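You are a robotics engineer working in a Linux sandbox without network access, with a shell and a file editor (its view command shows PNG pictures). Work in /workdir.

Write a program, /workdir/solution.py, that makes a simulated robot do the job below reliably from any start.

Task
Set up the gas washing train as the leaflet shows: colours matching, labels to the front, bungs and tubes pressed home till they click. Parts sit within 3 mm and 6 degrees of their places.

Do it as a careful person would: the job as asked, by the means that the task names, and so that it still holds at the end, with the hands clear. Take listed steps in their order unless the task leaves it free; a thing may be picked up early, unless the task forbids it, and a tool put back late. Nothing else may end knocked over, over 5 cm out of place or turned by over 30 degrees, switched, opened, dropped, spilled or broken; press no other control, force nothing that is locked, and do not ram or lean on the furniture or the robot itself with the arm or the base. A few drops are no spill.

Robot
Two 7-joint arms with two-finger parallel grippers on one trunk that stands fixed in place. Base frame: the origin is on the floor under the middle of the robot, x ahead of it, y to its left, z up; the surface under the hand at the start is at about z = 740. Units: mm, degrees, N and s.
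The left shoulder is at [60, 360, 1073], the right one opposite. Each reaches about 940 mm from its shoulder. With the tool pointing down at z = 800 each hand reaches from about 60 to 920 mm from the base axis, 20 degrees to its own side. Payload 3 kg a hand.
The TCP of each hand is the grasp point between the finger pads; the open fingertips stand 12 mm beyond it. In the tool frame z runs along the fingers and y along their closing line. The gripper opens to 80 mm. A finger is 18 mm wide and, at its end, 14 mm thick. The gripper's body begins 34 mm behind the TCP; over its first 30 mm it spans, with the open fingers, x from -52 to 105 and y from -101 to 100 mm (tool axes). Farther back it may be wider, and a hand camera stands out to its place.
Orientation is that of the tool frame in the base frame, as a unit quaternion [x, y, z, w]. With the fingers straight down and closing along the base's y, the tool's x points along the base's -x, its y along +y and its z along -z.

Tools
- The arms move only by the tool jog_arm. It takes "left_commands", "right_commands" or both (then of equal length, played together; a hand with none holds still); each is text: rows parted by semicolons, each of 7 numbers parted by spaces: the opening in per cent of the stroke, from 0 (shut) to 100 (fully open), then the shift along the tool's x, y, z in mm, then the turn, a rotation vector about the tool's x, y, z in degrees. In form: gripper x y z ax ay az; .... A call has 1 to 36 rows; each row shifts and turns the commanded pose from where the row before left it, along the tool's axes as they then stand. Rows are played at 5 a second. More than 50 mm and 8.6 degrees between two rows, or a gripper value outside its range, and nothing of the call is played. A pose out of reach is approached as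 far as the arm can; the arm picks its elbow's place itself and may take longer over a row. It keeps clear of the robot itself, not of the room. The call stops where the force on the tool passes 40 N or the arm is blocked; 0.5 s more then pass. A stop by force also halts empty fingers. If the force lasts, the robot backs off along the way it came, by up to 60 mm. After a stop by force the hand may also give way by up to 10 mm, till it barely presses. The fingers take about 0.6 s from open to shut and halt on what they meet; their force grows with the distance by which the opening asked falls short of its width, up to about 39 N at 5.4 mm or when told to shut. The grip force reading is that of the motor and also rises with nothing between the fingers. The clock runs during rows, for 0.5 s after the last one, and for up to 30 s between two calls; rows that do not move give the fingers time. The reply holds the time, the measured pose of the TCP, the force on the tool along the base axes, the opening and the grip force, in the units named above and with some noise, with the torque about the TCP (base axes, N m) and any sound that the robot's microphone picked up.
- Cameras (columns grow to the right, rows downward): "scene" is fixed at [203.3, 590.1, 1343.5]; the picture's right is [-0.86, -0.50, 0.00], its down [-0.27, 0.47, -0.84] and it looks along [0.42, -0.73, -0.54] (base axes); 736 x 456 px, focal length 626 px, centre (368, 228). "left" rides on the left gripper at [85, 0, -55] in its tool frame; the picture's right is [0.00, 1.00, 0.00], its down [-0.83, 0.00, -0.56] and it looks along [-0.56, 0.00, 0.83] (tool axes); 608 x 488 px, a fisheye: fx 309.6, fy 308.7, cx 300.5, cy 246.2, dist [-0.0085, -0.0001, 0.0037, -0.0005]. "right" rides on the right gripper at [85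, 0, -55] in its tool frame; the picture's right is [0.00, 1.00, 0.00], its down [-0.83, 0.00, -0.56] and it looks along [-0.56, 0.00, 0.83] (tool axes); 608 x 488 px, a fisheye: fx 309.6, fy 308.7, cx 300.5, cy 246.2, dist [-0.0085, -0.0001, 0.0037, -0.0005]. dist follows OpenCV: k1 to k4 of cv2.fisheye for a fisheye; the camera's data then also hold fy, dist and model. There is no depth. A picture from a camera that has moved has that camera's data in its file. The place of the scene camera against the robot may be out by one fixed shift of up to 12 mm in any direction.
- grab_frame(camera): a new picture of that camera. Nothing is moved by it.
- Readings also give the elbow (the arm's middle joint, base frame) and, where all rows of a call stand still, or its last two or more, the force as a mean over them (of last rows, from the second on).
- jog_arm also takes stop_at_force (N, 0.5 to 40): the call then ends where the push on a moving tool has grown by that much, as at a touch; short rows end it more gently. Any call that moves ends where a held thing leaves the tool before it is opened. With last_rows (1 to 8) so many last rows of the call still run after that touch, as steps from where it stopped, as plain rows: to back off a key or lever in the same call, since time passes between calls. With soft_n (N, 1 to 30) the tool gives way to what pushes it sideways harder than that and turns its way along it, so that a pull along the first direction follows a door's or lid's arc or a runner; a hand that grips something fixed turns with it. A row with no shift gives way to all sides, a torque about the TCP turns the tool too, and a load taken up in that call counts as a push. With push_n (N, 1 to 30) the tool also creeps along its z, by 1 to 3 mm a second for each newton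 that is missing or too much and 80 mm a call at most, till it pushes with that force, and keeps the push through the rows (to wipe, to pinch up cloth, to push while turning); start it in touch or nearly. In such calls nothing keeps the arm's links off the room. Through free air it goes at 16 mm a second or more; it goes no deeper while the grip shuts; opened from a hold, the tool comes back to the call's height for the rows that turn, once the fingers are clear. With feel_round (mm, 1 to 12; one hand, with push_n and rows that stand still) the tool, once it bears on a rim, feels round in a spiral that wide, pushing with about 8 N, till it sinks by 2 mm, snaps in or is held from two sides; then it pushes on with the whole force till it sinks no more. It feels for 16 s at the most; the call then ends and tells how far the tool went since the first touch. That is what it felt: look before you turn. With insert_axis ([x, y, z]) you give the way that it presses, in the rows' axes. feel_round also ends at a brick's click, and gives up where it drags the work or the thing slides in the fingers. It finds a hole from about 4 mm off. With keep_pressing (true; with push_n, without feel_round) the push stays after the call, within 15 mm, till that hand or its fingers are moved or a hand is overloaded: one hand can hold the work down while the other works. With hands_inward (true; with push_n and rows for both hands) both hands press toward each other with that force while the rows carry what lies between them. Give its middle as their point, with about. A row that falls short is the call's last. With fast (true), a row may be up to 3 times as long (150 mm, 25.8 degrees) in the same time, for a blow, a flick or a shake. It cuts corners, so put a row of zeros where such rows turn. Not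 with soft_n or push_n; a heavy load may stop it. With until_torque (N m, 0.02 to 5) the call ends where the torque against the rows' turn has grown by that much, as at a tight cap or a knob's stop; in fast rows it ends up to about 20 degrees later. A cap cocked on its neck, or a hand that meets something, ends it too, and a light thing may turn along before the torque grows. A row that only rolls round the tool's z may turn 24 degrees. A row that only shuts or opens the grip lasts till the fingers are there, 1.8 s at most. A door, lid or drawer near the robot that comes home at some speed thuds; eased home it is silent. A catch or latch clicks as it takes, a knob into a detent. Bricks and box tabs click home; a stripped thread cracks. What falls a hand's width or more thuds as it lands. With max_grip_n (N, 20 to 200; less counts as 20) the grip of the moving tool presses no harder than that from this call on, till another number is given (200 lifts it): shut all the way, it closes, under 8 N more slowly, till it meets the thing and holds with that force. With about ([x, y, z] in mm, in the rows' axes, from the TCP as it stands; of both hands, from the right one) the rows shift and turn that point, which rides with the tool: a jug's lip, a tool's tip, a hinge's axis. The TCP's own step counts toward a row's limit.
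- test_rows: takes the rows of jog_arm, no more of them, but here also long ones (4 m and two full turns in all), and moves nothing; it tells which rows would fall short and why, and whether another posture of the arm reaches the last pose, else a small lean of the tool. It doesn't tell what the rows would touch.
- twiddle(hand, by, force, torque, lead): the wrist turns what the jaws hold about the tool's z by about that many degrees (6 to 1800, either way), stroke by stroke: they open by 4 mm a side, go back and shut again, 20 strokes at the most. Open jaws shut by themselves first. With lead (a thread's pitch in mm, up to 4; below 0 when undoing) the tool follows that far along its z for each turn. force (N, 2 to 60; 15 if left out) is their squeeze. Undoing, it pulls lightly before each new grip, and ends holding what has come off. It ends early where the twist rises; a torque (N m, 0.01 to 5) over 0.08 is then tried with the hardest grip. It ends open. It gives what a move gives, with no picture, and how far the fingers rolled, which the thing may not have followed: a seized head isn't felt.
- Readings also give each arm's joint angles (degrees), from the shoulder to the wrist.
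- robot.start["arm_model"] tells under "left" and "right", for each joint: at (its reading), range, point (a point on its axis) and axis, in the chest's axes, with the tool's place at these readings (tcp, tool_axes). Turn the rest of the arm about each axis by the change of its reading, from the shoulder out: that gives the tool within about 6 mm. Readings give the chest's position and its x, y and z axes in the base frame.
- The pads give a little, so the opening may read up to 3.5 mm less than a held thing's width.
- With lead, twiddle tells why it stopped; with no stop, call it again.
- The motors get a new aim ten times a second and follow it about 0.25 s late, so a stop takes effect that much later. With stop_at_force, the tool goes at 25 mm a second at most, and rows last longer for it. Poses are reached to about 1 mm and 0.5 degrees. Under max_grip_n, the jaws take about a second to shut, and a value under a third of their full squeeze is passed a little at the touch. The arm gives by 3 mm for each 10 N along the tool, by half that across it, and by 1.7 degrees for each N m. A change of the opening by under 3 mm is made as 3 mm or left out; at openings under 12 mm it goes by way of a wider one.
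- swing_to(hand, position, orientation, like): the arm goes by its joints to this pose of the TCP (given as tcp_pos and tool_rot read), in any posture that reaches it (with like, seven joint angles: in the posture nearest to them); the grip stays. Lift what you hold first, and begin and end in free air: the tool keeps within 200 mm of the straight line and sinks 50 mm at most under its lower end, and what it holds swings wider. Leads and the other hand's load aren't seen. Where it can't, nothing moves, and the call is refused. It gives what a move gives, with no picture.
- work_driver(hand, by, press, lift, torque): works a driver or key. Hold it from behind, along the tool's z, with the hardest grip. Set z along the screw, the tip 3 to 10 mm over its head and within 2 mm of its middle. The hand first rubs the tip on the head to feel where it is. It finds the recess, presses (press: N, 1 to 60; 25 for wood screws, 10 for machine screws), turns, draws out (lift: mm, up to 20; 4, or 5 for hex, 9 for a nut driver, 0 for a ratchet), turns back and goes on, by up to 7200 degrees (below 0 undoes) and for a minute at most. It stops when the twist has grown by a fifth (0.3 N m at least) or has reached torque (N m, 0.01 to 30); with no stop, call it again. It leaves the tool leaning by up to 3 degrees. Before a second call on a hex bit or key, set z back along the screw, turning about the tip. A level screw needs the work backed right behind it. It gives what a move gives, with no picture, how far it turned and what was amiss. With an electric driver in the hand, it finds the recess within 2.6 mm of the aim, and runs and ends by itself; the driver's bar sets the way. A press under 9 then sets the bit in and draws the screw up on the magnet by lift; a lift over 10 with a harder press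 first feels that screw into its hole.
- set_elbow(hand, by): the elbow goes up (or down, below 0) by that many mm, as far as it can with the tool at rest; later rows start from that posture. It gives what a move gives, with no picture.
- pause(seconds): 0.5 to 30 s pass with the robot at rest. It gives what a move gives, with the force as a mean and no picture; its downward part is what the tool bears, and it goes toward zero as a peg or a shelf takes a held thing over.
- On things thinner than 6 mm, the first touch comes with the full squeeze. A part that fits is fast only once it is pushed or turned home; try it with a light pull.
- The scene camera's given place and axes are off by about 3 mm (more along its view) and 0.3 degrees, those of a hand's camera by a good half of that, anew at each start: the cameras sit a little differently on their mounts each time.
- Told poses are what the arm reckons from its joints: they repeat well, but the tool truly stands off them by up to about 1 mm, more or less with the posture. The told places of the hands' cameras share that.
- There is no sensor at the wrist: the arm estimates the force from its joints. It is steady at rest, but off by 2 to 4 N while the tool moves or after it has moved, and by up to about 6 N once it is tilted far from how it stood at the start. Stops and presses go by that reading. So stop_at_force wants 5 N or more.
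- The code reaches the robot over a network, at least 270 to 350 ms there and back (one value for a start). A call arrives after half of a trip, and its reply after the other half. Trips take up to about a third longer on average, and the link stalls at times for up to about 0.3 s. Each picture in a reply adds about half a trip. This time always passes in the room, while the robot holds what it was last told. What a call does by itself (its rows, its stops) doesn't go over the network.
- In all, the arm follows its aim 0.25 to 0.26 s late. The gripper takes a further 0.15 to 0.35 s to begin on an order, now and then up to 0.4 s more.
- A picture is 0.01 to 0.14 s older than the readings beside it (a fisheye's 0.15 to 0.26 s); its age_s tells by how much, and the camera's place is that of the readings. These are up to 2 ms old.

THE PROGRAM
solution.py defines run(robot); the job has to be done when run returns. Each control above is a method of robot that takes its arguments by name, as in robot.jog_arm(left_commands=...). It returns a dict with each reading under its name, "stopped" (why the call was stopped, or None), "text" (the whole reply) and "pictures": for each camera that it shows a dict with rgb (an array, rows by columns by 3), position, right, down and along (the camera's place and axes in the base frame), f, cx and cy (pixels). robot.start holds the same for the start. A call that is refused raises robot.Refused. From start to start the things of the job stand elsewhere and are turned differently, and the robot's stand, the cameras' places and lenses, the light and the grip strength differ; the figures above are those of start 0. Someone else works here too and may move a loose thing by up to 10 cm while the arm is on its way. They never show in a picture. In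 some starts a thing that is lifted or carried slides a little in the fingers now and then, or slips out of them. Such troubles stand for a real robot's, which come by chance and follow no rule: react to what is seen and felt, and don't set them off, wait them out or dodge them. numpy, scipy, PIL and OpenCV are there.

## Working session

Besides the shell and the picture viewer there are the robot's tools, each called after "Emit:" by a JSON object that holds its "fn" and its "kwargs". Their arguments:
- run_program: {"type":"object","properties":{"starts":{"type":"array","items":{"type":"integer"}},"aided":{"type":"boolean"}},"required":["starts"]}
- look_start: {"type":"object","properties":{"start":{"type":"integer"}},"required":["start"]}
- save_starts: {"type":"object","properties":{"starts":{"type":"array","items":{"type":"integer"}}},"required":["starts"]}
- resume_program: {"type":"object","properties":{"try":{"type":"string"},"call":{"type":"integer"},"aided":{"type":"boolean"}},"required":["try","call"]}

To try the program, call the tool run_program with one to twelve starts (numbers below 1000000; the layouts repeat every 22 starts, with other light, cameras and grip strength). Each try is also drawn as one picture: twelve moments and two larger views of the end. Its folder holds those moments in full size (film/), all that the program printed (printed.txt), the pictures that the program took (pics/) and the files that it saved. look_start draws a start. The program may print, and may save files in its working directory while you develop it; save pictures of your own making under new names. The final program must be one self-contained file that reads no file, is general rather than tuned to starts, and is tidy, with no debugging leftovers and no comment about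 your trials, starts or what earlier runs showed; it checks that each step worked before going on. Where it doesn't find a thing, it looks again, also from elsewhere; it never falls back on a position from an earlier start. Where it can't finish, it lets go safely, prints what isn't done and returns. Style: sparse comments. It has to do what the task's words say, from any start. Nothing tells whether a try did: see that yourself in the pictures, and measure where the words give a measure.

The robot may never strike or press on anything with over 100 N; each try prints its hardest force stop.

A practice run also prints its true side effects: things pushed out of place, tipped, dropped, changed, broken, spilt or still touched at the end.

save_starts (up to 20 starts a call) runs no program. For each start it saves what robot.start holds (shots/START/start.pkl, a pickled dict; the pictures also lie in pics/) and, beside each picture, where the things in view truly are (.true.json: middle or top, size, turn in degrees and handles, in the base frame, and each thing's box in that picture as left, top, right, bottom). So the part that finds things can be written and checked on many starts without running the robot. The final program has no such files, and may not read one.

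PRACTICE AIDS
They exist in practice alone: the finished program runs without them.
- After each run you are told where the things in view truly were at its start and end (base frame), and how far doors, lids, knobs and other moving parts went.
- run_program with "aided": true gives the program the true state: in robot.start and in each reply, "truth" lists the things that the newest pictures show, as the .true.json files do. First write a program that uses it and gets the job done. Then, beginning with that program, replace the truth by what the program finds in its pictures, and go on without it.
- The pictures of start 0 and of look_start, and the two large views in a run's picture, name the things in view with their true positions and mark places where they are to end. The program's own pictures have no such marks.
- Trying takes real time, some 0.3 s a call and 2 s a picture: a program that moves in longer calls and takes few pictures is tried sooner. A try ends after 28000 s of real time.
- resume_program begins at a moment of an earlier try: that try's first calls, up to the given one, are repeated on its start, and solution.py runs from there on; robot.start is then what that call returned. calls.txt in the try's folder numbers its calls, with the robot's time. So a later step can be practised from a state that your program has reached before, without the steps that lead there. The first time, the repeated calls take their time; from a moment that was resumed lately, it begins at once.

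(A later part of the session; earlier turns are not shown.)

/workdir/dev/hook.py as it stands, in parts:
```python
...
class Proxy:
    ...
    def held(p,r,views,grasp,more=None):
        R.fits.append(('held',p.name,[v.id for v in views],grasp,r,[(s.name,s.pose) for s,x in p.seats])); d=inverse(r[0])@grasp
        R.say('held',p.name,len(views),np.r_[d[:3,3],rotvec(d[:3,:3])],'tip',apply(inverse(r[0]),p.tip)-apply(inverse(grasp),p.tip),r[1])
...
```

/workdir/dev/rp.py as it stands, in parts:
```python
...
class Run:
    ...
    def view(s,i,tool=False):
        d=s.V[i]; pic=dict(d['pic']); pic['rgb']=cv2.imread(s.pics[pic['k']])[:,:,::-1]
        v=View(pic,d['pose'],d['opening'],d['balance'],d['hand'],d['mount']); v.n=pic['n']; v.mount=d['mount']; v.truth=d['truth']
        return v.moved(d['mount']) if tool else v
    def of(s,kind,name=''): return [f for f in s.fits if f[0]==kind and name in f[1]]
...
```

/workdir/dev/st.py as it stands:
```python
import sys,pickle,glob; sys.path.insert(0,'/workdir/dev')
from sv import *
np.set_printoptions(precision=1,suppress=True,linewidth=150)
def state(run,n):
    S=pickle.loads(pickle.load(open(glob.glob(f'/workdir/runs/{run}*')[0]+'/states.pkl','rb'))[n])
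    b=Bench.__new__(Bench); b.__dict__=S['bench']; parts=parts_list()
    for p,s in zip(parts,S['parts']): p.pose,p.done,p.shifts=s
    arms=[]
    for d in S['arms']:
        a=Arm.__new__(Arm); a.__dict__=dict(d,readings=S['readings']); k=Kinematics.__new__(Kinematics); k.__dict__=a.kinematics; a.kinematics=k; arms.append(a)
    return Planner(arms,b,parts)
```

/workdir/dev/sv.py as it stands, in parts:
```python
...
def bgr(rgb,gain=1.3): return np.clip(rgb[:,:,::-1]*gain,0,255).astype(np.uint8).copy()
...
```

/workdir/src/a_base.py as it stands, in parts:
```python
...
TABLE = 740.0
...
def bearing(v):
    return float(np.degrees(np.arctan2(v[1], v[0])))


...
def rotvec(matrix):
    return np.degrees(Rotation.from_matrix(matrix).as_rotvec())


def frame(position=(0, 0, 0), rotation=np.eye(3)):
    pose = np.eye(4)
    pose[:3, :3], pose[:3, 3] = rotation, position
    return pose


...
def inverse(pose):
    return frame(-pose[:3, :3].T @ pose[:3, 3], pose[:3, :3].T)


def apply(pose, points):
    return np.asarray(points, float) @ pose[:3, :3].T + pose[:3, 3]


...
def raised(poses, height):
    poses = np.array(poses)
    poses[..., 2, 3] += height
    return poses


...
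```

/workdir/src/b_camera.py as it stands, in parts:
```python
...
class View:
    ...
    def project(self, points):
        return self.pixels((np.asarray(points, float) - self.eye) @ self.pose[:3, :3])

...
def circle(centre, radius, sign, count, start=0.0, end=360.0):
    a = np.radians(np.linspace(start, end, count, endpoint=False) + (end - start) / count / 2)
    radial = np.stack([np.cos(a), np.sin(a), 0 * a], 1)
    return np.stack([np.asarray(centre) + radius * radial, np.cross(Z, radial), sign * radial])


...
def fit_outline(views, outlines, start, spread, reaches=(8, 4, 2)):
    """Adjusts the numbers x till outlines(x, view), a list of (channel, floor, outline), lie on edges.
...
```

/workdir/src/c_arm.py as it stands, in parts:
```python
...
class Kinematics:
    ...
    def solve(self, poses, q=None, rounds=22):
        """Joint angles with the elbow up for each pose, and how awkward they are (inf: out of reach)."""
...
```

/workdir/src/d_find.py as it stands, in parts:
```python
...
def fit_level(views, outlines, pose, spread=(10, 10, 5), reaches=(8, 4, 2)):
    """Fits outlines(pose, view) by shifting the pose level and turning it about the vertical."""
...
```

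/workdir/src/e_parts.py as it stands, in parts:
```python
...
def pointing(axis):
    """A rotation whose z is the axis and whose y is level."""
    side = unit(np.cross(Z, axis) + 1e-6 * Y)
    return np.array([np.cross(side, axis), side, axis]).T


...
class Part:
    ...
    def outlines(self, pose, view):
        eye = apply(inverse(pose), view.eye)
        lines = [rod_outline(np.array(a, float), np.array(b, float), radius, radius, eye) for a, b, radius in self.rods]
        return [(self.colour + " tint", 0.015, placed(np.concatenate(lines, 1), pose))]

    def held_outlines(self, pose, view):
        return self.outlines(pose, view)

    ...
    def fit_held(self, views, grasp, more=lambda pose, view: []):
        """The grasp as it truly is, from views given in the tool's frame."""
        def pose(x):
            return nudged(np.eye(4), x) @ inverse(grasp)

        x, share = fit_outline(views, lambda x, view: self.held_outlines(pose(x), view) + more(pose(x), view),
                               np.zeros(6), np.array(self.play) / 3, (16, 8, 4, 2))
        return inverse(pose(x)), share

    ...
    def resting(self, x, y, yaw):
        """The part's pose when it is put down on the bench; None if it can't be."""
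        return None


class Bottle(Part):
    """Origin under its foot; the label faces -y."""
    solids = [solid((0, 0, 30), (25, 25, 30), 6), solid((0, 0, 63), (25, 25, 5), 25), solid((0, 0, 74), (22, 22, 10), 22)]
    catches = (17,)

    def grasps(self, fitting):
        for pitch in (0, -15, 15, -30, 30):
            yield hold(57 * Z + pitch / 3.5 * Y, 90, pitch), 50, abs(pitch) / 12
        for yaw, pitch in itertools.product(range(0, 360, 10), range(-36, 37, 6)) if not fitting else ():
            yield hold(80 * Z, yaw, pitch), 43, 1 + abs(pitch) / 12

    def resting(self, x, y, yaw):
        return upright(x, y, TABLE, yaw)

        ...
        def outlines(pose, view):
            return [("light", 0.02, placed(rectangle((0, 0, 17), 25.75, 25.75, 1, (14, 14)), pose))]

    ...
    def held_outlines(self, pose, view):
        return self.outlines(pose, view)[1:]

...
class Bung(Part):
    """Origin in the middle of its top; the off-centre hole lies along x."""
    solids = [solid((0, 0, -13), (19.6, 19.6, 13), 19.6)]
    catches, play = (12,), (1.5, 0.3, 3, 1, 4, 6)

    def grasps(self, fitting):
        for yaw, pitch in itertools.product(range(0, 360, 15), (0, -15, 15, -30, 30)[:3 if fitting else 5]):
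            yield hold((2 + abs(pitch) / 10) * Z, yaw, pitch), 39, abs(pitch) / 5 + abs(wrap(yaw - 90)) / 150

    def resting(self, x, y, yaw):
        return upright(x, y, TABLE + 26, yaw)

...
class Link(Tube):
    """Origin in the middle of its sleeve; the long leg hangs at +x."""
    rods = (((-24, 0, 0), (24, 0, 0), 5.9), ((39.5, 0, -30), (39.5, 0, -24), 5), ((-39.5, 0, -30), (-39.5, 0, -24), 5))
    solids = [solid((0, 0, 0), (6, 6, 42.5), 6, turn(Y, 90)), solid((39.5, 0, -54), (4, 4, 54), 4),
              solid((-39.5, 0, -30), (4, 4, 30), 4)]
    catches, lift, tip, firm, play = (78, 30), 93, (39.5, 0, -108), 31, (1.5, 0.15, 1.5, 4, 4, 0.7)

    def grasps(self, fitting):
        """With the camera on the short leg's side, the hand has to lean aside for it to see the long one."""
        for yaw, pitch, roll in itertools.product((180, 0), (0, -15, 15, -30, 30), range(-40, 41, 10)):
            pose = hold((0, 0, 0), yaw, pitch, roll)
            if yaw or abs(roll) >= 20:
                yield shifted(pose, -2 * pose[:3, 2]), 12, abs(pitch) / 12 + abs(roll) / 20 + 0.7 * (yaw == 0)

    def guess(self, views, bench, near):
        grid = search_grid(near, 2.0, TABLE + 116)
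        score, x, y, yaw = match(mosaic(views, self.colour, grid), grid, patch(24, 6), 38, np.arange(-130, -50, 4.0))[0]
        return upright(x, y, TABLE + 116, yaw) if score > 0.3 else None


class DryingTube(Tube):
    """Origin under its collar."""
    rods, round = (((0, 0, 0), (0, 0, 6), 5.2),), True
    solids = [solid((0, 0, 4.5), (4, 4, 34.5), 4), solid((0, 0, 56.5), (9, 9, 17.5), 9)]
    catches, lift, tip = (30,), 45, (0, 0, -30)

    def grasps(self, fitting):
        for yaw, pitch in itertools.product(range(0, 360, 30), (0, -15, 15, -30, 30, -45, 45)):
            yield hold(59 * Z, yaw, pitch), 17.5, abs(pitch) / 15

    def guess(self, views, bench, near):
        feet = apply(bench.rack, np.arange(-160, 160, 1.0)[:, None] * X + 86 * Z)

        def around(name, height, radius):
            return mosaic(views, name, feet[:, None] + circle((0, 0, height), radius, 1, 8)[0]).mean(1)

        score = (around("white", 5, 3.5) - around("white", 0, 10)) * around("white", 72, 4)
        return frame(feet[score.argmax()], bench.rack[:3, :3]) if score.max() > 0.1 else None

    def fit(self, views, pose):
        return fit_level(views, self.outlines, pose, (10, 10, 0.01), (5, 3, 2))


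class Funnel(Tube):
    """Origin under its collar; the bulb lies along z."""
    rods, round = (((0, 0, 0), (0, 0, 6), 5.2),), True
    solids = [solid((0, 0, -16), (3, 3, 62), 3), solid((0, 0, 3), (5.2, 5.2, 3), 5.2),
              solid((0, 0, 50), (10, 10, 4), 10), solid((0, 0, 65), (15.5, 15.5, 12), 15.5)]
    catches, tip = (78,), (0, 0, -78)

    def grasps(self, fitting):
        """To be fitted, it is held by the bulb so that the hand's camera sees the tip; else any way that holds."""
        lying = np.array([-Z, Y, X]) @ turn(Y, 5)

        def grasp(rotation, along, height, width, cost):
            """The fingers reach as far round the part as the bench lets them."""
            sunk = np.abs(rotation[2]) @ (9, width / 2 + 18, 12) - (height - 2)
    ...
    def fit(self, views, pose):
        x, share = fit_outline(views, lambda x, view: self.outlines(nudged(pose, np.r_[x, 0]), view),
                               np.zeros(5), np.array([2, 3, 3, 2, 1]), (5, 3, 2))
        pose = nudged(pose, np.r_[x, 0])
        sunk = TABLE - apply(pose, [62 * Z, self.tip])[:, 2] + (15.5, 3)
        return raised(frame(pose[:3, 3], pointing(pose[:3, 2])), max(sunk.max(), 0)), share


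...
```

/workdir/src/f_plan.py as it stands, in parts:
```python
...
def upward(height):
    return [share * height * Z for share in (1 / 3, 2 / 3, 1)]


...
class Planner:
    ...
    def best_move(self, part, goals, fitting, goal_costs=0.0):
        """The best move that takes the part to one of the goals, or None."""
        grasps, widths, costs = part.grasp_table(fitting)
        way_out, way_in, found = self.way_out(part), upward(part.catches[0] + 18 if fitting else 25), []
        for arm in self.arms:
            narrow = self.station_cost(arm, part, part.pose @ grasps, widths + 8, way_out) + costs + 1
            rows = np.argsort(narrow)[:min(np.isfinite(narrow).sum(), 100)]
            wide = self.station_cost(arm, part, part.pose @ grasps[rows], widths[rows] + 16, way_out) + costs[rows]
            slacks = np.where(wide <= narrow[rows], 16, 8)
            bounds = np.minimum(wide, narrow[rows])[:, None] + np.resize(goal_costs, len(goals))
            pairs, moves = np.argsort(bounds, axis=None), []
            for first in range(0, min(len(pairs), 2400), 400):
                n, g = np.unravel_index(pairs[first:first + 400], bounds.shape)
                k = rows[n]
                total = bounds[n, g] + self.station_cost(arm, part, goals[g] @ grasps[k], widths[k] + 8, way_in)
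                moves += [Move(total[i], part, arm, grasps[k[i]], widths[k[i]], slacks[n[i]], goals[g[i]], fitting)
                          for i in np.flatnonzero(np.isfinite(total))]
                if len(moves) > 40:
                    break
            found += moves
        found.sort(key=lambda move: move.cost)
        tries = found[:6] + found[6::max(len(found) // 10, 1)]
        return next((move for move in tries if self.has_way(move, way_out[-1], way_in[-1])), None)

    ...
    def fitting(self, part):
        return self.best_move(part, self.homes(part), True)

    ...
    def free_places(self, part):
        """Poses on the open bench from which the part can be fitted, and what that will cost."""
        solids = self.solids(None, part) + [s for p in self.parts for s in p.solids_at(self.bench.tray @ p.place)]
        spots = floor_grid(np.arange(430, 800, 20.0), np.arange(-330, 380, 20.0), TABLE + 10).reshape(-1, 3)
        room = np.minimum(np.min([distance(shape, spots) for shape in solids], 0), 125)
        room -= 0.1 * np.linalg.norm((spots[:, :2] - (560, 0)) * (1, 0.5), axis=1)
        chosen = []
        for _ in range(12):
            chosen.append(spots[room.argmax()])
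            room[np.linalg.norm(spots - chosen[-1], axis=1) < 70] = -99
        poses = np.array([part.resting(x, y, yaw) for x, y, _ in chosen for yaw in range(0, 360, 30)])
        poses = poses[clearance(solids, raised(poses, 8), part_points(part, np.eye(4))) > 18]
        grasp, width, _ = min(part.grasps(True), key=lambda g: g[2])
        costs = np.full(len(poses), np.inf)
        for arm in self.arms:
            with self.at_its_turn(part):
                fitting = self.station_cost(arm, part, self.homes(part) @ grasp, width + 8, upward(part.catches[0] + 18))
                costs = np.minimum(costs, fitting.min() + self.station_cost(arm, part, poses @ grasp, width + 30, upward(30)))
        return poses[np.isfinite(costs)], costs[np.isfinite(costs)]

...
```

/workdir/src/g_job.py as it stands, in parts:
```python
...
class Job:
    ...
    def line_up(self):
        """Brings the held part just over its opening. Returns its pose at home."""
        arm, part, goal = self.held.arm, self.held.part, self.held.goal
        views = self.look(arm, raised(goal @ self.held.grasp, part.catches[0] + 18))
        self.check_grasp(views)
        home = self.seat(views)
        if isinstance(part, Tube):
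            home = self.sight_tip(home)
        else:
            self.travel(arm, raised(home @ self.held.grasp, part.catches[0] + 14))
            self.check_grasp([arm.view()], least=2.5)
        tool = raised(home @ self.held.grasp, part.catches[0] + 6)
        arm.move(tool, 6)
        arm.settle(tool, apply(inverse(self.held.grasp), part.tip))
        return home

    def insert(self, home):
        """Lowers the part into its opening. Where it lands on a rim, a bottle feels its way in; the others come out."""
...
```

```bash
cd /workdir && for r in 020_start47 020_start48; do echo == $r; awk '/MOVE thistle/{f=1} /MOVE drying/{f=0} /MOVE .* (bottle|bung)/{f=0} f' runs/$r/log.txt | grep -E '^#|stop|force' | cut -c1-230 | head -70; done
```

```text
== 020_start47
#279 === MOVE thistle funnel right fit 5.76 tool [542.8 -123.6 757.1 y72.0 l142.0] to [635.4 148.5 907.4 y134.9 l133.0] cpu66
#284 refit thistle funnel 2 [562.2 -62.8 750.6 y-107.0 l84.4] 0.53 0.77 T[563, -63, 749] y0 l85
#288 refit thistle funnel 3 [562.3 -62.8 750.6 y-107.0 l84.4] 0.45 0.64 T[563, -63, 749] y0 l85
289 t567.3 jog r stop=9 p[543.8, -122.9, 758.8] w46.6 F[0.3, 1.0, 0.0] q[24, 32, 0, 126, 101, 27, 35]  
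291 t573.8 jog r stop=14 p[543.7, -123.6, 853.2] w28.8 F[-0.7, -0.1, -1.4] q[24, 18, 0, 134, 87, 27, 52]  
#295 held thistle funnel 2 [-0.0, -0.0, 3.7, -0.1, -4.7, 0.1] tip [-8.4, 0.3, 11.7] 0.56
#295 home thistle funnel [634.2 151.2 844.0 y-90.1 l0.0] vs tray [0.2, 1.7]
#295 !!! TROUBLE no clear way
298 t608.3 jog r stop=8 p[544.5, -122.1, 758.6] w28.8 F[0.3, 0.1, 0.0] q[23, 33, 2, 126, 100, 27, 36] stopped in row 35 (right hand): the force on the tool changed by as much as was asked; the commanded pose now  
#337 === MOVE thistle funnel right fit 6.59 tool [543.1 -123.0 761.5 y72.3 l140.0] to [633.8 149.8 907.5 y-105.1 l137.0] cpu93
#342 refit thistle funnel 2 [562.5 -61.5 750.9 y-108.4 l84.2] 0.55 0.80 T[563, -62, 749] y0 l85
#346 refit thistle funnel 3 [562.5 -61.4 750.7 y-108.3 l85.6] 0.43 0.69 T[563, -62, 749] y0 l85
347 t713.1 jog r stop=9 p[542.2, -121.3, 756.7] w46.9 F[-0.1, 0.0, 2.2] q[22, 33, 0, 127, 108, 32, 29]  
349 t719.7 jog r stop=14 p[542.4, -121.7, 852.6] w29.0 F[1.3, -0.2, -1.0] q[23, 18, 1, 134, 95, 30, 44]  
#353 held thistle funnel 2 [0.2, -0.1, 4.2, -1.7, -4.3, 1.6] tip [-7.9, 5.7, 11.0] 0.52
#353 home thistle funnel [634.9 150.9 844.0 y-90.1 l0.0] vs tray [0.9, 1.4]
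#355 held thistle funnel 1 [0.2, -0.1, 1.7, 0.1, -1.4, 0.1] tip [-2.7, -0.1, 3.9] 0.44
#355 home thistle funnel [635.1 150.9 844.0 y-90.1 l0.0] vs tray [1.2, 1.5]
358 t739.2 jog r stop=7 p[633.7, 146.5, 985.9] w29.0 F[-1.8, -1.1, 3.5] q[40, 32, 1, 95, 45, 26, -71] stopped in row 11 (right hand): the force on the tool changed by as much as was asked; the commanded pose now  
#358 lower 73.50 True
359 t741.1 jog r stop=14 p[634.2, 146.5, 1005.5] w29.0 F[-0.4, -0.5, 1.0] q[40, 30, 0, 95, 43, 28, -70]  
#363 held thistle funnel 2 [0.8, 0.0, 0.4, -1.9, 1.3, 1.5] tip [3.3, 6.2, -1.9] 0.18
#363 home thistle funnel [635.1 150.9 844.0 y-90.1 l0.0] vs tray [1.2, 1.5]
#365 held thistle funnel 1 [0.2, 0.0, -0.1, -1.7, 1.6, 1.3] tip [3.3, 5.5, -2.8] 0.24
#365 home thistle funnel [635.1 150.9 844.0 y-90.1 l0.0] vs tray [1.2, 1.5]
368 t757.0 jog r stop=7 p[633.2, 147.6, 957.6] w29.7 F[-0.6, -0.3, 1.5] q[38, 35, 3, 95, 46, 24, -74] stopped in row 17 (right hand): the force on the tool changed by as much as was asked; the commanded pose now  
#368 lower 45.20 True
369 t760.2 jog r stop=14 p[633.7, 147.0, 1006.3] w29.7 F[1.2, -1.1, 0.5] q[39, 30, 1, 95, 42, 28, -69]  
#373 held thistle funnel 2 [0.8, 0.1, -1.8, -1.5, 3.5, 1.0] tip [7.8, 4.6, -7.4] 0.19
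#373 home thistle funnel [635.1 150.9 844.0 y-90.1 l0.0] vs tray [1.2, 1.5]
#375 held thistle funnel 1 [0.7, -0.0, 0.4, -1.3, 1.0, 1.1] tip [2.6, 4.3, -1.3] 0.25
#375 home thistle funnel [635.1 150.9 844.0 y-90.1 l0.0] vs tray [1.2, 1.5]
378 t776.0 jog r stop=7 p[633.1, 147.9, 956.3] w29.7 F[-0.1, 0.0, -0.3] q[38, 35, 4, 96, 45, 23, -73] stopped in row 16 (right hand): the force on the tool changed by as much as was asked; the commanded pose now  
#378 lower 43.90 True
379 t779.5 jog r stop=14 p[633.5, 146.7, 1006.5] w29.5 F[-2.0, -0.5, -0.5] q[38, 30, 2, 96, 41, 27, -68]  
#383 held thistle funnel 2 [1.0, -0.0, 0.2, -0.8, 2.0, 0.7] tip [4.9, 2.8, -2.9] 0.26
#383 home thistle funnel [635.1 150.9 844.0 y-90.1 l0.0] vs tray [1.2, 1.5]
#385 held thistle funnel 1 [0.3, 0.0, -1.5, -0.3, 3.6, 0.2] tip [7.5, 1.0, -7.1] 0.20
#385 home thistle funnel [635.1 150.9 844.0 y-90.1 l0.0] vs tray [1.2, 1.5]
388 t797.0 jog r stop=7 p[632.0, 147.8, 938.9] w29.5 F[-1.2, -0.2, 1.3] q[36, 36, 7, 96, 46, 22, -74] stopped in row 20 (right hand): the force on the tool changed by as much as was asked; the commanded pose now  
#388 lower 26.50 True
389 t801.3 jog r stop=14 p[634.3, 147.1, 1006.8] w29.3 F[-1.1, -0.1, 2.0] q[37, 30, 4, 96, 40, 27, -68]  
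#389 !!! TROUBLE the thistle funnel doesn't go in
391 t817.8 jog r stop=8 p[542.8, -121.4, 757.6] w29.0 F[-1.3, -0.3, 5.1] q[32, 33, -10, 127, 109, 36, 31]  
#429 === MOVE thistle funnel right fit 5.10 tool [542.6 -117.9 758.3 y70.4 l138.6] to [636.1 150.0 907.5 y-45.1 l137.0] cpu122
#434 refit thistle funnel 2 [564.2 -56.7 750.6 y-110.3 l84.9] 0.59 0.70 T[565, -57, 750] y-1 l85
#438 refit thistle funnel 3 [564.3 -56.6 750.7 y-110.8 l85.6] 0.49 0.69 T[565, -57, 750] y-1 l85
439 t922.9 jog r stop=9 p[542.0, -116.2, 757.2] w47.1 F[0.0, 0.2, 0.0] q[25, 33, -1, 127, 112, 32, 29]  
441 t926.9 jog r stop=14 p[541.8, -115.7, 787.6] w28.8 F[0.3, 0.0, 0.4] q[25, 28, -1, 129, 108, 31, 33]  
#446 held thistle funnel 2 [0.6, -0.0, 3.6, 0.1, -7.0, -0.0] tip [-12.9, -0.2, 14.5] 0.45
#446 home thistle funnel [634.1 151.1 844.0 y-90.1 l0.0] vs tray [0.2, 1.7]
#448 held thistle funnel 1 [3.1, -0.0, 1.5, -0.1, -5.1, 0.1] tip [-7.8, 0.2, 8.3] 0.49
#448 home thistle funnel [633.9 151.7 844.0 y-90.1 l0.0] vs tray [-0.0, 2.2]
451 t951.9 jog r stop=7 p[634.4, 151.5, 947.0] w28.8 F[-0.7, -0.7, 1.3] q[30, 55, 9, 55, 23, 77, -106] stopped in row 19 (right hand): the force on the tool changed by as much as was asked; the commanded pose now  
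#451 lower 32.97 True
452 t956.0 jog r stop=14 p[634.5, 151.1, 1007.0] w28.8 F[1.1, 1.2, -1.5] q[29, 53, 10, 50, 23, 83, -103]  
#456 held thistle funnel 2 [1.2, 0.1, -0.8, -0.1, 0.1, -0.0] tip [1.3, 0.2, -0.9] 0.64
#456 home thistle funnel [634.9 151.6 844.0 y-90.1 l0.0] vs tray [1.0, 2.2]
#458 held thistle funnel 1 [3.2, 0.0, 1.2, -0.0, -5.1, 0.0] tip [-8.4, 0.0, 7.5] 0.48
#458 home thistle funnel [633.9 151.4 844.0 y-90.1 l0.0] vs tray [-0.0, 1.9]
461 t975.1 jog r stop=7 p[632.1, 153.8, 915.8] w28.8 F[1.0, -1.6, 3.2] q[32, 55, 8, 58, 20, 72, -105]  
#461 lower -0.62 False
#478 press False []
== 020_start48
#36 === MOVE thistle funnel left aside 2.96 tool [685.1 -26.4 759.5 y143.0 l167.7] to [504.1 319.7 759.5 y13.4 l168.0] cpu26
#40 refit thistle funnel 2 [696.1 -87.9 753.0 y97.8 l87.6] 0.59 0.27 T[696, -88, 749] y-8 l85
#44 refit thistle funnel 3 [696.0 -87.8 752.9 y97.9 l87.6] 0.54 0.21 T[696, -88, 749] y-8 l85
#44 !!! TROUBLE the thistle funnel isn't where it was
46 t100.6 jog l stop=14 p[675.6, -22.9, 858.7] w65.0 F[-0.3, -2.3, 0.2] q[17, 42, 17, 94, -26, 34, 11]  
#80 === MOVE thistle funnel left aside 2.86 tool [685.1 -26.8 760.4 y143.2 l168.1] to [504.1 319.7 759.5 y13.4 l168.0] cpu40
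#84 refit thistle funnel 2 [696.7 -88.4 753.1 y98.0 l87.7] 0.59 0.31 T[696, -88, 749] y-8 l85
#88 refit thistle funnel 3 [696.7 -88.4 753.8 y97.4 l88.5] 0.58 0.40 T[696, -88, 749] y-8 l85
89 t183.8 jog l stop=9 p[688.3, -26.8, 759.1] w54.9 F[-0.7, -2.0, -2.1] q[22, 55, 11, 87, -23, 27, 9]  
91 t190.8 jog l stop=14 p[687.3, -26.6, 854.9] w35.3 F[-1.3, -0.7, -1.7] q[20, 44, 14, 92, -21, 34, 7]  
95 t203.8 jog l stop=7 p[503.4, 319.6, 759.2] w35.3 F[-0.6, -0.3, -0.7] q[-4, 25, 7, 140, 15, 24, -177] stopped in row 13 (left hand): the force on the tool changed by as much as was asked; the commanded pose now l 
#95 lower 0.12 True
#362 === MOVE thistle funnel left fit 0.27 tool [504.6 318.4 757.0 y150.0 l138.0] to [587.1 98.5 907.5 y-29.8 l137.0] cpu75
#367 refit thistle funnel 2 [449.0 349.8 753.7 y-27.9 l82.1] 0.52 0.73 T[449, 350, 750] y-133 l85
#371 refit thistle funnel 3 [448.9 350.0 752.0 y-28.5 l83.3] 0.44 0.52 T[449, 350, 750] y-133 l85
372 t701.1 jog l stop=9 p[504.2, 320.0, 760.0] w46.9 F[-2.9, -1.0, -1.8] q[7, 37, 2, 116, -15, 67, -8]  
374 t707.5 jog l stop=14 p[504.4, 319.3, 855.3] w28.9 F[-1.8, -0.4, -3.0] q[7, 25, 3, 118, -13, 76, -10]  
#379 held thistle funnel 2 [0.6, 0.0, 2.4, 0.5, -3.9, -0.4] tip [-6.7, -1.5, 8.7] 0.38
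#379 home thistle funnel [583.4 99.5 844.0 y-89.8 l0.0] vs tray [-1.2, -0.6]
#381 held thistle funnel 1 [-0.7, 0.0, 0.5, -0.1, -1.4, 0.1] tip [-3.4, 0.5, 2.6] 0.38
#381 home thistle funnel [583.4 99.3 844.0 y-89.8 l0.0] vs tray [-1.2, -0.7]
383 t726.6 jog l stop=7 p[586.4, 97.7, 985.6] w28.9 F[-2.6, -0.3, -1.7] q[23, 38, 6, 74, -4, 106, -181] stopped in row 8 (left hand): the force on the tool changed by as much as was asked; the commanded pose now li 
#383 lower 75.94 True
384 t728.4 jog l stop=14 p[586.2, 98.7, 1002.8] w28.9 F[-3.2, 0.2, -3.8] q[23, 37, 6, 73, -4, 108, -181]  
#388 held thistle funnel 2 [1.6, 0.1, 1.1, 0.1, -3.3, -0.2] tip [-5.2, -0.4, 5.8] 0.49
#388 home thistle funnel [583.2 99.4 844.0 y-89.8 l0.0] vs tray [-1.4, -0.6]
#390 held thistle funnel 1 [-1.1, 0.0, 1.0, -0.1, 1.3, 0.0] tip [1.6, 0.2, -0.9] 0.47
#390 home thistle funnel [583.3 99.6 844.0 y-89.8 l0.0] vs tray [-1.3, -0.4]
393 t742.0 jog l stop=7 p[586.2, 97.4, 985.3] w28.9 F[-2.4, 0.1, -1.3] q[22, 36, 7, 78, -4, 102, -181] stopped in row 9 (left hand): the force on the tool changed by as much as was asked; the commanded pose now li 
#393 lower 73.75 True
394 t743.8 jog l stop=14 p[586.1, 97.3, 1004.0] w28.9 F[-2.5, -0.3, -3.0] q[22, 35, 7, 76, -4, 105, -181]  
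#395 !!! TROUBLE the arm was stopped on its way
396 t748.0 jog l  p[558.8, 107.1, 978.3] w0.0 F[-2.9, 1.2, -2.8] q[24, 31, 4, 87, -2, 99, -151] stopped in row 5 (left hand): the held thing left the tool; the commanded pose is now the measured one thud
#396 !!! TROUBLE the thistle funnel slipped out
```

View /workdir/runs/020_start47/film.png

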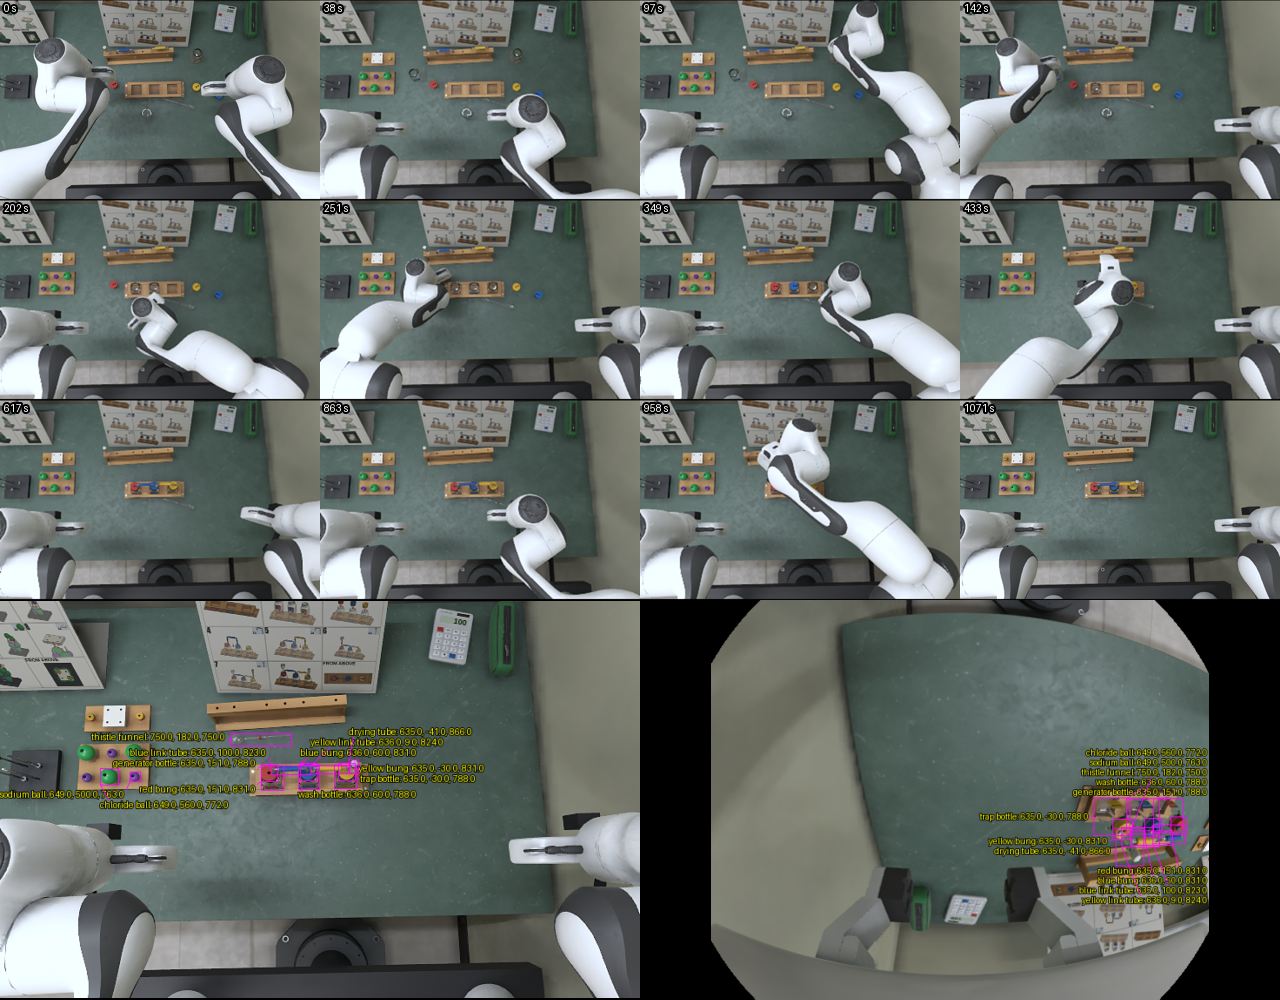

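```bash
cd /workdir && export OMP_NUM_THREADS=1 && cat dev/mont.py dev/t16.py; cat > dev/t22.py <<'E'
from rp import *
R=Run(sys.argv[1]); fs=R.of('held','funnel'); ims=[]
for i in map(int,sys.argv[2:]):
    f=fs[i]; p=R.parts[f[1]]
    for k in f[2][-1:]:
        v=R.view(k,True); im=bgr(v.rgb,1.3); print(v.n, v.truth.get('thistle funnel'))
        for g,c in ((f[3],(255,0,255)),(f[4][0],(0,255,0))):
            pose=inverse(g)
            for px in v.project(apply(pose,[(x,0,z) for z in (-78,-60,-40,-20,0,6,25,45) for x in (0,)])): cv2.circle(im,tuple((px*16).astype(int)),20,c,-1,cv2.LINE_AA,4)
        ims.append(cv2.resize(im[:400,170:430],None,fx=2,fy=2,interpolation=cv2.INTER_CUBIC))
cv2.imwrite('view/m.png',np.hstack(ims))
E
python3 dev/t22.py 020_start47 1 2 10
```

```text
import sys,cv2,numpy as np
def mont(files,out="/workdir/view/m.png",cols=2,scale=1.0,labels=None):
    ims=[cv2.imread(f) if isinstance(f,str) else f for f in files]
    ims=[cv2.resize(i,None,fx=scale,fy=scale,interpolation=cv2.INTER_CUBIC if scale>1 else cv2.INTER_AREA) for i in ims]
    h=max(i.shape[0] for i in ims); w=max(i.shape[1] for i in ims)
    rows=(len(ims)+cols-1)//cols
    M=np.zeros((rows*h,cols*w,3),np.uint8)
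    for k,i in enumerate(ims):
        r,c=divmod(k,cols); M[r*h:r*h+i.shape[0],c*w:c*w+i.shape[1]]=i
        if labels: cv2.putText(M,str(labels[k]),(c*w+4,r*h+18),0,0.6,(0,255,255),2)
    cv2.imwrite(out,M)
if __name__=='__main__':
    mont(sys.argv[4:],sys.argv[1],int(sys.argv[2]),float(sys.argv[3]),[f.split('/')[-1] for f in sys.argv[4:]])
import sys; sys.path.insert(0,'/workdir/dev')
from rp import *
np.set_printoptions(precision=1,suppress=True)
R=Run(sys.argv[1]); ims=[]
for f in R.of('held',sys.argv[2]):
    p=R.parts[f[1]]; vs=[R.view(i,True) for i in f[2]]
    if len(vs)==2: g0=f[3]
    g,sh=p.fit_held(vs,g0); d=inverse(g)@g0
    print(f[1],len(vs),vs[0].opening,np.r_[d[:3,3],rotvec(d[:3,:3])],'tip',apply(inverse(g),p.tip)-apply(inverse(g0),p.tip),round(sh,2))
    for v in vs: ims.append(over(v,p.held_outlines(inverse(g),v),half=int(sys.argv[3]),k=float(sys.argv[4])))
mont(ims,cols=int(sys.argv[5]))
353 {'name': 'thistle funnel', 'centre': [669.0, 142.0, 939.0], 'size': [31.0, 31.0, 155.0], 'yaw': -121.0, 'tilt': 2, 'foot_top_z': [861.0, 1017.0]}
355 {'name': 'thistle funnel', 'centre': [618.0, 136.0, 937.0], 'size': [31.0, 31.0, 155.0], 'yaw': -121.0, 'tilt': 4, 'foot_top_z': [858.0, 1015.0]}
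448 {'name': 'thistle funnel', 'centre': [658.0, 139.0, 937.0], 'size': [31.0, 31.0, 155.0], 'yaw': -59.0, 'tilt': 6, 'foot_top_z': [858.0, 1016.0]}
```

View /workdir/view/m.png

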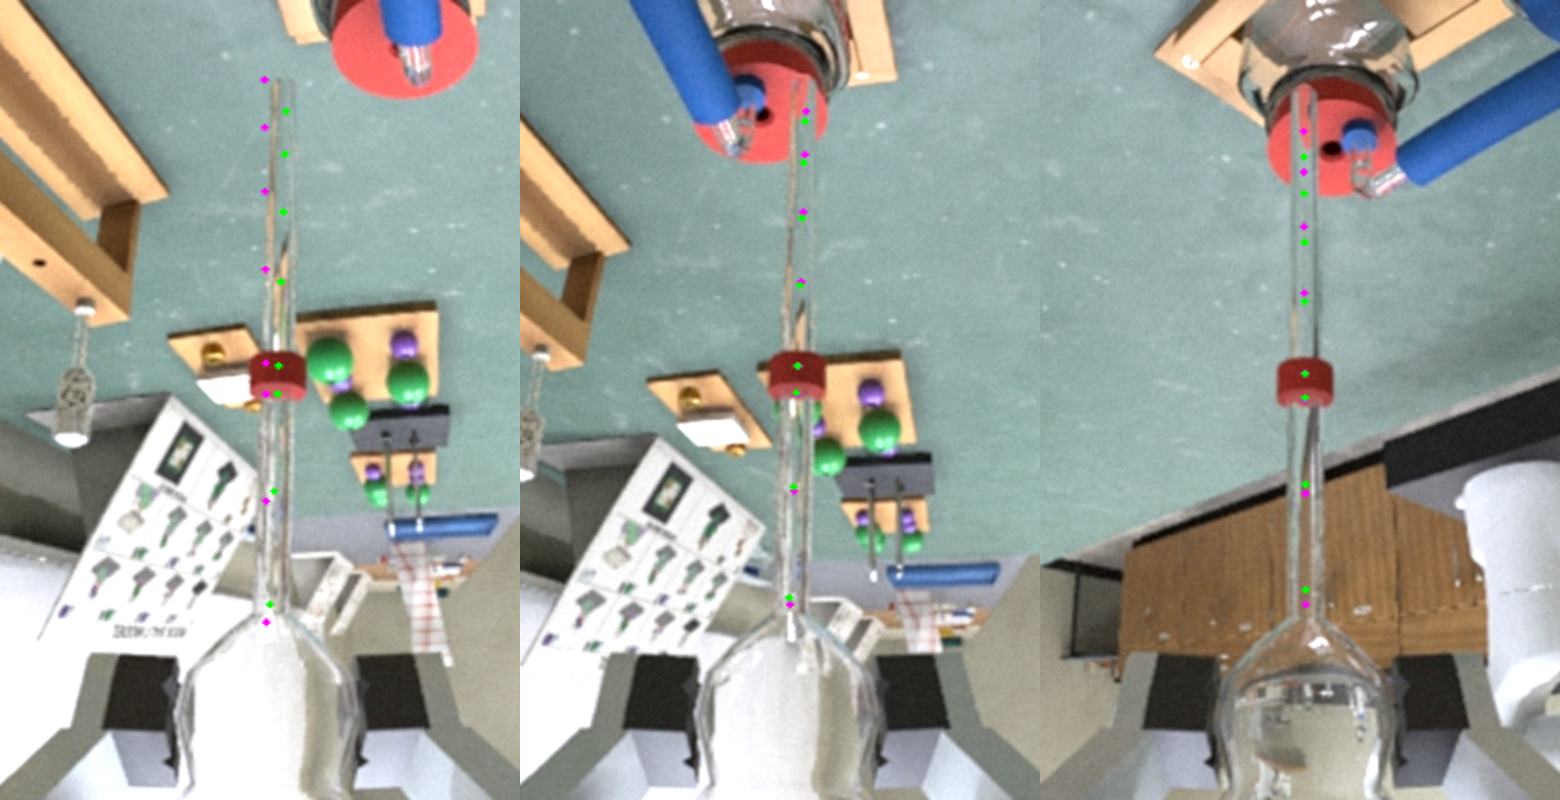

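```bash
cd /workdir && export OMP_NUM_THREADS=1 && sed -n '/^#362/,/^#396/p' runs/020_start48/log.txt | grep -v '^#' | cut -c1-200; python3 - <<'E'
import sys; sys.path.insert(0,'dev')
from st import *
P=state('020_start48',362); a=P.arms[0]; print(a.kinematics.low,a.kinematics.high)
m=P.fitting(P.parts[8]); T=m.goal@m.grasp
print(a.kinematics.solve([T,raised(T,96),m.part.pose@m.grasp]))
E
```

```text
363 t685.7 jog r  p[441.3, -350.8, 1101.6] w21.7 F[2.1, 0.1, 1.1] q[-3, -31, 4, 144, 2, 67, -1]  
364 t688.7 jog l  p[444.9, 309.5, 826.3] w80.0 F[-3.2, -1.3, -3.3] q[8, 22, 4, 129, -14, 71, -7]  
365 pic left
366 t690.6 jog l  p[483.9, 375.2, 826.0] w80.0 F[-1.9, -1.0, -3.3] q[4, 26, 0, 123, -18, 72, -13]  
367 pic left
368 t694.6 jog l  p[483.7, 375.1, 825.8] w46.9 F[-2.1, 0.2, -3.3] q[4, 26, 0, 123, -18, 72, -13]  
369 t696.0 jog l  p[518.2, 313.1, 832.5] w46.9 F[-2.0, 0.6, -3.4] q[7, 29, 3, 116, -13, 74, -10]  
370 t697.9 jog l  p[518.1, 313.4, 783.3] w46.9 F[-2.7, 0.0, -3.1] q[7, 35, 3, 114, -14, 69, -9]  
371 pic left
372 t701.1 jog l stop=9 p[504.2, 320.0, 760.0] w46.9 F[-2.9, -1.0, -1.8] q[7, 37, 2, 116, -15, 67, -8]  
373 t702.9 jog l  p[504.3, 319.9, 760.1] w28.9 F[-2.7, -1.0, -1.8] q[7, 37, 2, 116, -15, 67, -8]  
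374 t707.5 jog l stop=14 p[504.4, 319.3, 855.3] w28.9 F[-1.8, -0.4, -3.0] q[7, 25, 3, 118, -13, 76, -10]  
375 t713.5 jog l  p[604.5, 132.0, 1002.4] w28.9 F[-2.3, -0.2, -4.8] q[3, 48, 36, 64, -22, 119, -174]  
376 t715.4 swi l  p[604.9, 131.6, 1002.8] w28.9 F[-3.5, 1.1, -4.3] q[22, 43, 4, 64, -6, 116, -184]  
377 pic left
378 t718.4 jog l  p[567.6, 66.0, 1003.3] w28.9 F[-2.0, -0.3, -3.0] q[25, 42, 8, 66, -3, 115, -177]  
379 pic left
380 t721.7 jog l  p[604.2, 96.5, 999.8] w28.9 F[-2.6, 0.0, -3.5] q[23, 43, 5, 64, -4, 113, -182]  
381 pic left
382 t724.2 jog l  p[586.1, 98.1, 994.0] w28.9 F[-2.3, 0.1, -3.7] q[23, 38, 6, 74, -4, 107, -181]  
383 t726.6 jog l stop=7 p[586.4, 97.7, 985.6] w28.9 F[-2.6, -0.3, -1.7] q[23, 38, 6, 74, -4, 106, -181] stopped in row 8 (left hand): the force on the tool changed by as much as was asked; the command
384 t728.4 jog l stop=14 p[586.2, 98.7, 1002.8] w28.9 F[-3.2, 0.2, -3.8] q[23, 37, 6, 73, -4, 108, -181]  
385 t730.8 jog l  p[568.7, 65.2, 1004.9] w28.9 F[-1.2, -1.3, -2.7] q[24, 37, 8, 73, -3, 108, -178]  
386 pic left
387 t733.9 jog l  p[606.3, 130.6, 1005.0] w28.9 F[-2.7, -0.5, -1.4] q[21, 38, 5, 72, -6, 108, -184]  
388 pic left
389 t736.1 jog l  p[603.0, 97.6, 1002.3] w28.9 F[-2.7, -0.7, -3.4] q[22, 38, 6, 72, -4, 105, -182]  
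390 pic left
391 t738.4 jog l  p[586.3, 98.7, 995.5] w28.9 F[-3.1, 0.3, -2.9] q[22, 36, 7, 77, -4, 104, -181]  
392 t739.5 jog l  p[586.0, 97.0, 995.7] w28.9 F[-2.3, -1.5, -3.5] q[22, 36, 7, 77, -4, 104, -181]  
393 t742.0 jog l stop=7 p[586.2, 97.4, 985.3] w28.9 F[-2.4, 0.1, -1.3] q[22, 36, 7, 78, -4, 102, -181] stopped in row 9 (left hand): the force on the tool changed by as much as was asked; the commande
394 t743.8 jog l stop=14 p[586.1, 97.3, 1004.0] w28.9 F[-2.5, -0.3, -3.0] q[22, 35, 7, 76, -4, 105, -181]  
395 t746.2 jog l  p[570.3, 64.6, 1019.6] w28.9 F[-7.2, 2.2, 27.0] q[23, 35, 9, 74, -4, 107, -177]  
396 t748.0 jog l  p[558.8, 107.1, 978.3] w0.0 F[-2.9, 1.2, -2.8] q[24, 31, 4, 87, -2, 99, -151] stopped in row 5 (left hand): the held thing left the tool; the commanded pose is now the measured one t
[-159.  -94. -159.   30. -159.    6. -204.] [159.  94. 159. 169. 159. 174. 114.]
(array([[  27.1,   47.1,   -0. ,   71.1,   -1.9,  104.7, -182.5],
       [  27.2,   42.4,   -0. ,   65. ,   -2. ,  115.6, -182.8],
       [  10.9,   38. ,   -0.6,  114.6,  -13.7,   68.3,   -9.9]]), array([0., 0., 0.]))
```

```bash
cd /workdir && export OMP_NUM_THREADS=1 && python3 - <<'E'
p='src/e_parts.py'; s=open(p).read()
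a=s.index("        x, share = fit_outline(views, lambda x, view: self.held_outlines"); b=s.index("        return inverse(pose(x)), share")
s=s[:a]+'''        def outlines(x, view):  # x[6] lets blur thicken the outline, which else would pass for nearness
            return [(name, floor, np.stack([points + x[6] * inward, along, inward]))
                    for name, floor, (points, along, inward) in self.held_outlines(pose(x), view)] + more(pose(x), view)

        x, share = fit_outline(views, outlines, np.zeros(7), np.r_[self.play, 3] / 3, (16, 8, 4, 2))
'''+s[b:]
s=s.replace("catches = (17,)","catches, hover = (17,), 35")
s=s.replace("catches, play = (12,), (1.5, 0.3, 3, 1, 4, 6)","catches, hover, play = (12,), 30, (1.5, 0.3, 3, 1, 4, 6)")
s=s.replace("    catches, lift, tip, firm, play = (78, 30), 93, (39.5, 0, -108), 31, (1.5, 0.15, 1.5, 4, 4, 0.7)",
"    catches, hover, lift, tip = (78, 30), 96, 93, (39.5, 0, -108)\n    firm, play = 31, (1.5, 0.15, 1.5, 4, 4, 0.7)")
s=s.replace("catches, lift, tip = (30,), 45, (0, 0, -30)","catches, hover, lift, tip = (30,), 74, 45, (0, 0, -30)")
s=s.replace("catches, tip = (78,), (0, 0, -78)","catches, hover, tip, play = (78,), 122, (0, 0, -78), (2, 0.3, 2, 3, 3, 3)")
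s=s.replace("""        sunk = TABLE - apply(pose, [62 * Z, self.tip])[:, 2] + (15.5, 3)
        return raised(frame(pose[:3, 3], pointing(pose[:3, 2])), max(sunk.max(), 0)), share""",
"""        aloft = apply(pose, [62 * Z, self.tip])[:, 2] - TABLE - (15.5, 3)
        if aloft.max() < 6:
            return fit_level(views, self.outlines, self.resting(*pose[:2, 3], bearing(pose[:, 2])), (2, 2, 1), (3, 2))
        return raised(frame(pose[:3, 3], pointing(pose[:3, 2])), max(-aloft.min(), 0)), share""")
open(p,'w').write(s)
p='src/f_plan.py'; s=open(p).read()
s=s.replace("upward(part.catches[0] + 18 if fitting else 25)","upward(part.hover if fitting else 25)").replace("upward(part.catches[0] + 18)","upward(part.hover)")
open(p,'w').write(s)
p='src/g_job.py'; s=open(p).read()
s=s.replace("raised(goal @ self.held.grasp, part.catches[0] + 18)","raised(goal @ self.held.grasp, part.hover)")
open(p,'w').write(s)
E
cat > dev/t23.py <<'E'
from rp import *
np.set_printoptions(precision=1,suppress=True,linewidth=150)
for run in sys.argv[2:]:
  R=Run(run); first=None
  for f in R.of('held',sys.argv[1]):
    p=R.parts[f[1]]; vs=[R.view(i,True) for i in f[2]]
    if len(vs)!=2: continue
    g,sh=p.fit_held(vs,f[3]); d=inverse(g)@f[3]; d0=inverse(f[4][0])@f[3]
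    print(run,vs[0].n,f[1],np.r_[d[:3,3],rotvec(d[:3,:3])],'tip',apply(inverse(g),p.tip)-apply(inverse(f[3]),p.tip),round(sh,2),'| old',np.r_[d0[:3,3],rotvec(d0[:3,:3])],round(f[4][1],2))
E
python3 dev/t23.py "" 020_start47 020_start48
```

```text
020_start47 49 red bottle [-0.1 -0.1  0.   0.  -0.1 -0.1] tip [-0.2 -0.1  0. ] 1.0 | old [ 0.1 -0.1 -0.2  0.  -0.1 -0.1] 1.0
020_start47 72 blue bottle [-0.   0.  -0.1  0.3  0.4  0.1] tip [ 0.4 -0.3 -0.1] 1.0 | old [-0.6 -0.   0.5  0.3  0.4  0.1] 1.0
020_start47 96 yellow bottle [ 0.4 -0.1  0.3 -0.  -0.6 -0.2] tip [-0.2 -0.   0.3] 1.0 | old [ 0.4 -0.1  0.3 -0.  -0.6 -0.2] 1.0
020_start47 121 red bung [-0.6 -0.   0.5 -0.1 -0.8 -1.3] tip [-0.6  0.   0.5] 0.99 | old [-0.3 -0.   0.3 -0.1 -0.9 -0.7] 0.94
020_start47 154 blue bung [-0.5 -0.1  0.9  0.1 -1.2 -1.1] tip [-0.5 -0.1  0.9] 0.98 | old [ 0.1 -0.1  0.4  0.2 -0.9  0.8] 0.85
020_start47 186 yellow bung [-0.1 -0.1  0.8  0.1 -0.9 -2.8] tip [-0.1 -0.2  0.8] 0.94 | old [-0.2 -0.2  0.8 -0.2  0.8 -2.2] 0.91
020_start47 219 blue link tube [-0.3  0.1  0.8  1.3  1.2  0.4] tip [ 1.9 -2.4  1.3] 0.78 | old [-0.3  0.   0.4  1.1  2.   0.4] 0.76
020_start47 255 yellow link tube [ 0.7 -0.  -0.9  2.2  1.   0.7] tip [ 2.2 -3.5 -0.3] 0.61 | old [ 0.1 -0.  -0.2  2.4  0.6  0.7] 0.56
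020_start47 293 thistle funnel [ 0.3 -0.1 -0.6  0.1 -1.4  0.4] tip [-2.   0.3  1.8] 0.61 | old [-0.  -0.   3.7 -0.1 -4.7  0.1] 0.56
020_start47 351 thistle funnel [-0.4 -0.3 -1.  -1.3  2.8  2.1] tip [ 4.5  5.5 -6. ] 0.56 | old [ 0.2 -0.1  4.2 -1.7 -4.3  1.6] 0.52
020_start47 361 thistle funnel [ 1.2  0.4 -0.7 -4.6  1.  -0.4] tip [ 3.4  9.3 -3.1] 0.18 | old [ 0.8  0.   0.4 -1.9  1.3  1.5] 0.18
020_start47 371 thistle funnel [ 1.2  0.4 -0.7 -4.2  1.6 -0.8] tip [ 4.7  7.9 -3.9] 0.2 | old [ 0.8  0.1 -1.8 -1.5  3.5  1. ] 0.19
020_start47 381 thistle funnel [ 1.1  0.1  0.1 -3.3  1.8  1.2] tip [ 4.5  8.7 -3.2] 0.33 | old [ 1.  -0.   0.2 -0.8  2.   0.7] 0.26
020_start47 444 thistle funnel [-0.4 -0.1 -1.1  0.2 -0.2  0.2] tip [-0.9 -0.1 -0.7] 0.68 | old [ 0.6 -0.   3.6  0.1 -7.  -0. ] 0.45
020_start47 454 thistle funnel [ 0.  -0.3 -1.7  0.1  2.4  0.7] tip [ 5.3  0.4 -4.9] 0.73 | old [ 1.2  0.1 -0.8 -0.1  0.1 -0. ] 0.64
020_start47 496 drying tube [0. 0. 0. 0. 0. 0.] tip [0. 0. 0.] 0.0 | old [0. 0. 0. 0. 0. 0.] 0.0
020_start48 112 red bottle [-0.4 -0.1 -0.3  0.1 -0.1  0.3] tip [-0.5 -0.2 -0.3] 1.0 | old [-0.7 -0.1  0.1  0.1 -0.2  0.4] 1.0
020_start48 137 blue bottle [ 0.7 -0.1  0.1  0.1 -0.3 -0.2] tip [ 0.4 -0.2  0.1] 1.0 | old [ 0.6 -0.1  0.2  0.1 -0.3 -0.2] 1.0
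020_start48 176 yellow bottle [-0.  -0.1 -0.5 -0.2 -0.1 -0.3] tip [-0.1  0.1 -0.5] 1.0 | old [-0.6 -0.1  0.1 -0.2 -0.1 -0.3] 1.0
020_start48 197 red bung [-1.4 -0.1  0.7  0.5 -0.9 -2.7] tip [-1.5 -0.2  0.7] 0.92 | old [-0.6 -0.1  0.4  0.6 -1.8 -2. ] 0.79
020_start48 228 blue bung [ 0.1 -0.1  0.5 -0.  -0.8 -2.1] tip [ 0.1 -0.1  0.5] 0.99 | old [ 0.6 -0.1  0.3 -0.  -1.  -1.5] 0.95
020_start48 258 yellow bung [-0.4 -0.2  0.8 -0.  -0.6 -1. ] tip [-0.4 -0.2  0.8] 0.91 | old [ 0.4 -0.2  0.1 -0.1 -0.1  0.5] 0.74
020_start48 293 blue link tube [ 0.1 -0.  -0.7 -0.1  0.8  0. ] tip [ 1.5  0.2 -1.3] 0.65 | old [-1.   0.   0.3 -0.3  0.4 -0.2] 0.61
020_start48 330 yellow link tube [-0.7 -0.  -0.  -1.4  0.3 -0.4] tip [-0.1  2.5 -0.3] 0.64 | old [-1.5 -0.   0.5 -1.6  0.7 -0.6] 0.45
020_start48 339 yellow link tube [ 0.6 -0.  -0.8 -0.1  0.5  0.4] tip [ 1.5  0.4 -1.1] 0.56 | old [ 0.1  0.   0.7  1.4 -1.7  1.7] 0.54
020_start48 377 thistle funnel [-0.2  0.  -1.1  0.2  1.1 -0.2] tip [ 1.9 -0.7 -3.1] 0.42 | old [ 0.6  0.   2.4  0.5 -3.9 -0.4] 0.38
020_start48 386 thistle funnel [ 0.  -0.3 -0.7  0.6  2.2  1.2] tip [ 4.4  0.4 -4.1] 0.51 | old [ 1.6  0.1  1.1  0.1 -3.3 -0.2] 0.49
020_start48 446 drying tube [ 0. -0.  0.  0.  0.  0.] tip [ 0. -0.  0.] 0.0 | old [ 0. -0.  0.  0.  0.  0.] 0.0
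```

```bash
cd /workdir && cat > dev/stop.py <<'E'

_co=Job.carry_out
_left=[int(globals().get('MOVES',1))]
class _Stop(Exception): pass
def _co2(j,m):
    _co(j,m); _left[0]-=1
    if _left[0]<=0: raise _Stop()
Job.carry_out=_co2
Planner.early_move=lambda s,p: None
E
./resume 020_start47 279 dev/stop.py; sed -n '277,282p' runs/020_start47/calls.txt | cut -c1-120
```

```text
1774 solution.py
277 530.1 s jog_arm
278 532.0 s jog_arm
279 534.4 s jog_arm
280 553.4 s jog_arm
281 553.7 s grab_frame
282 555.5 s jog_arm
```

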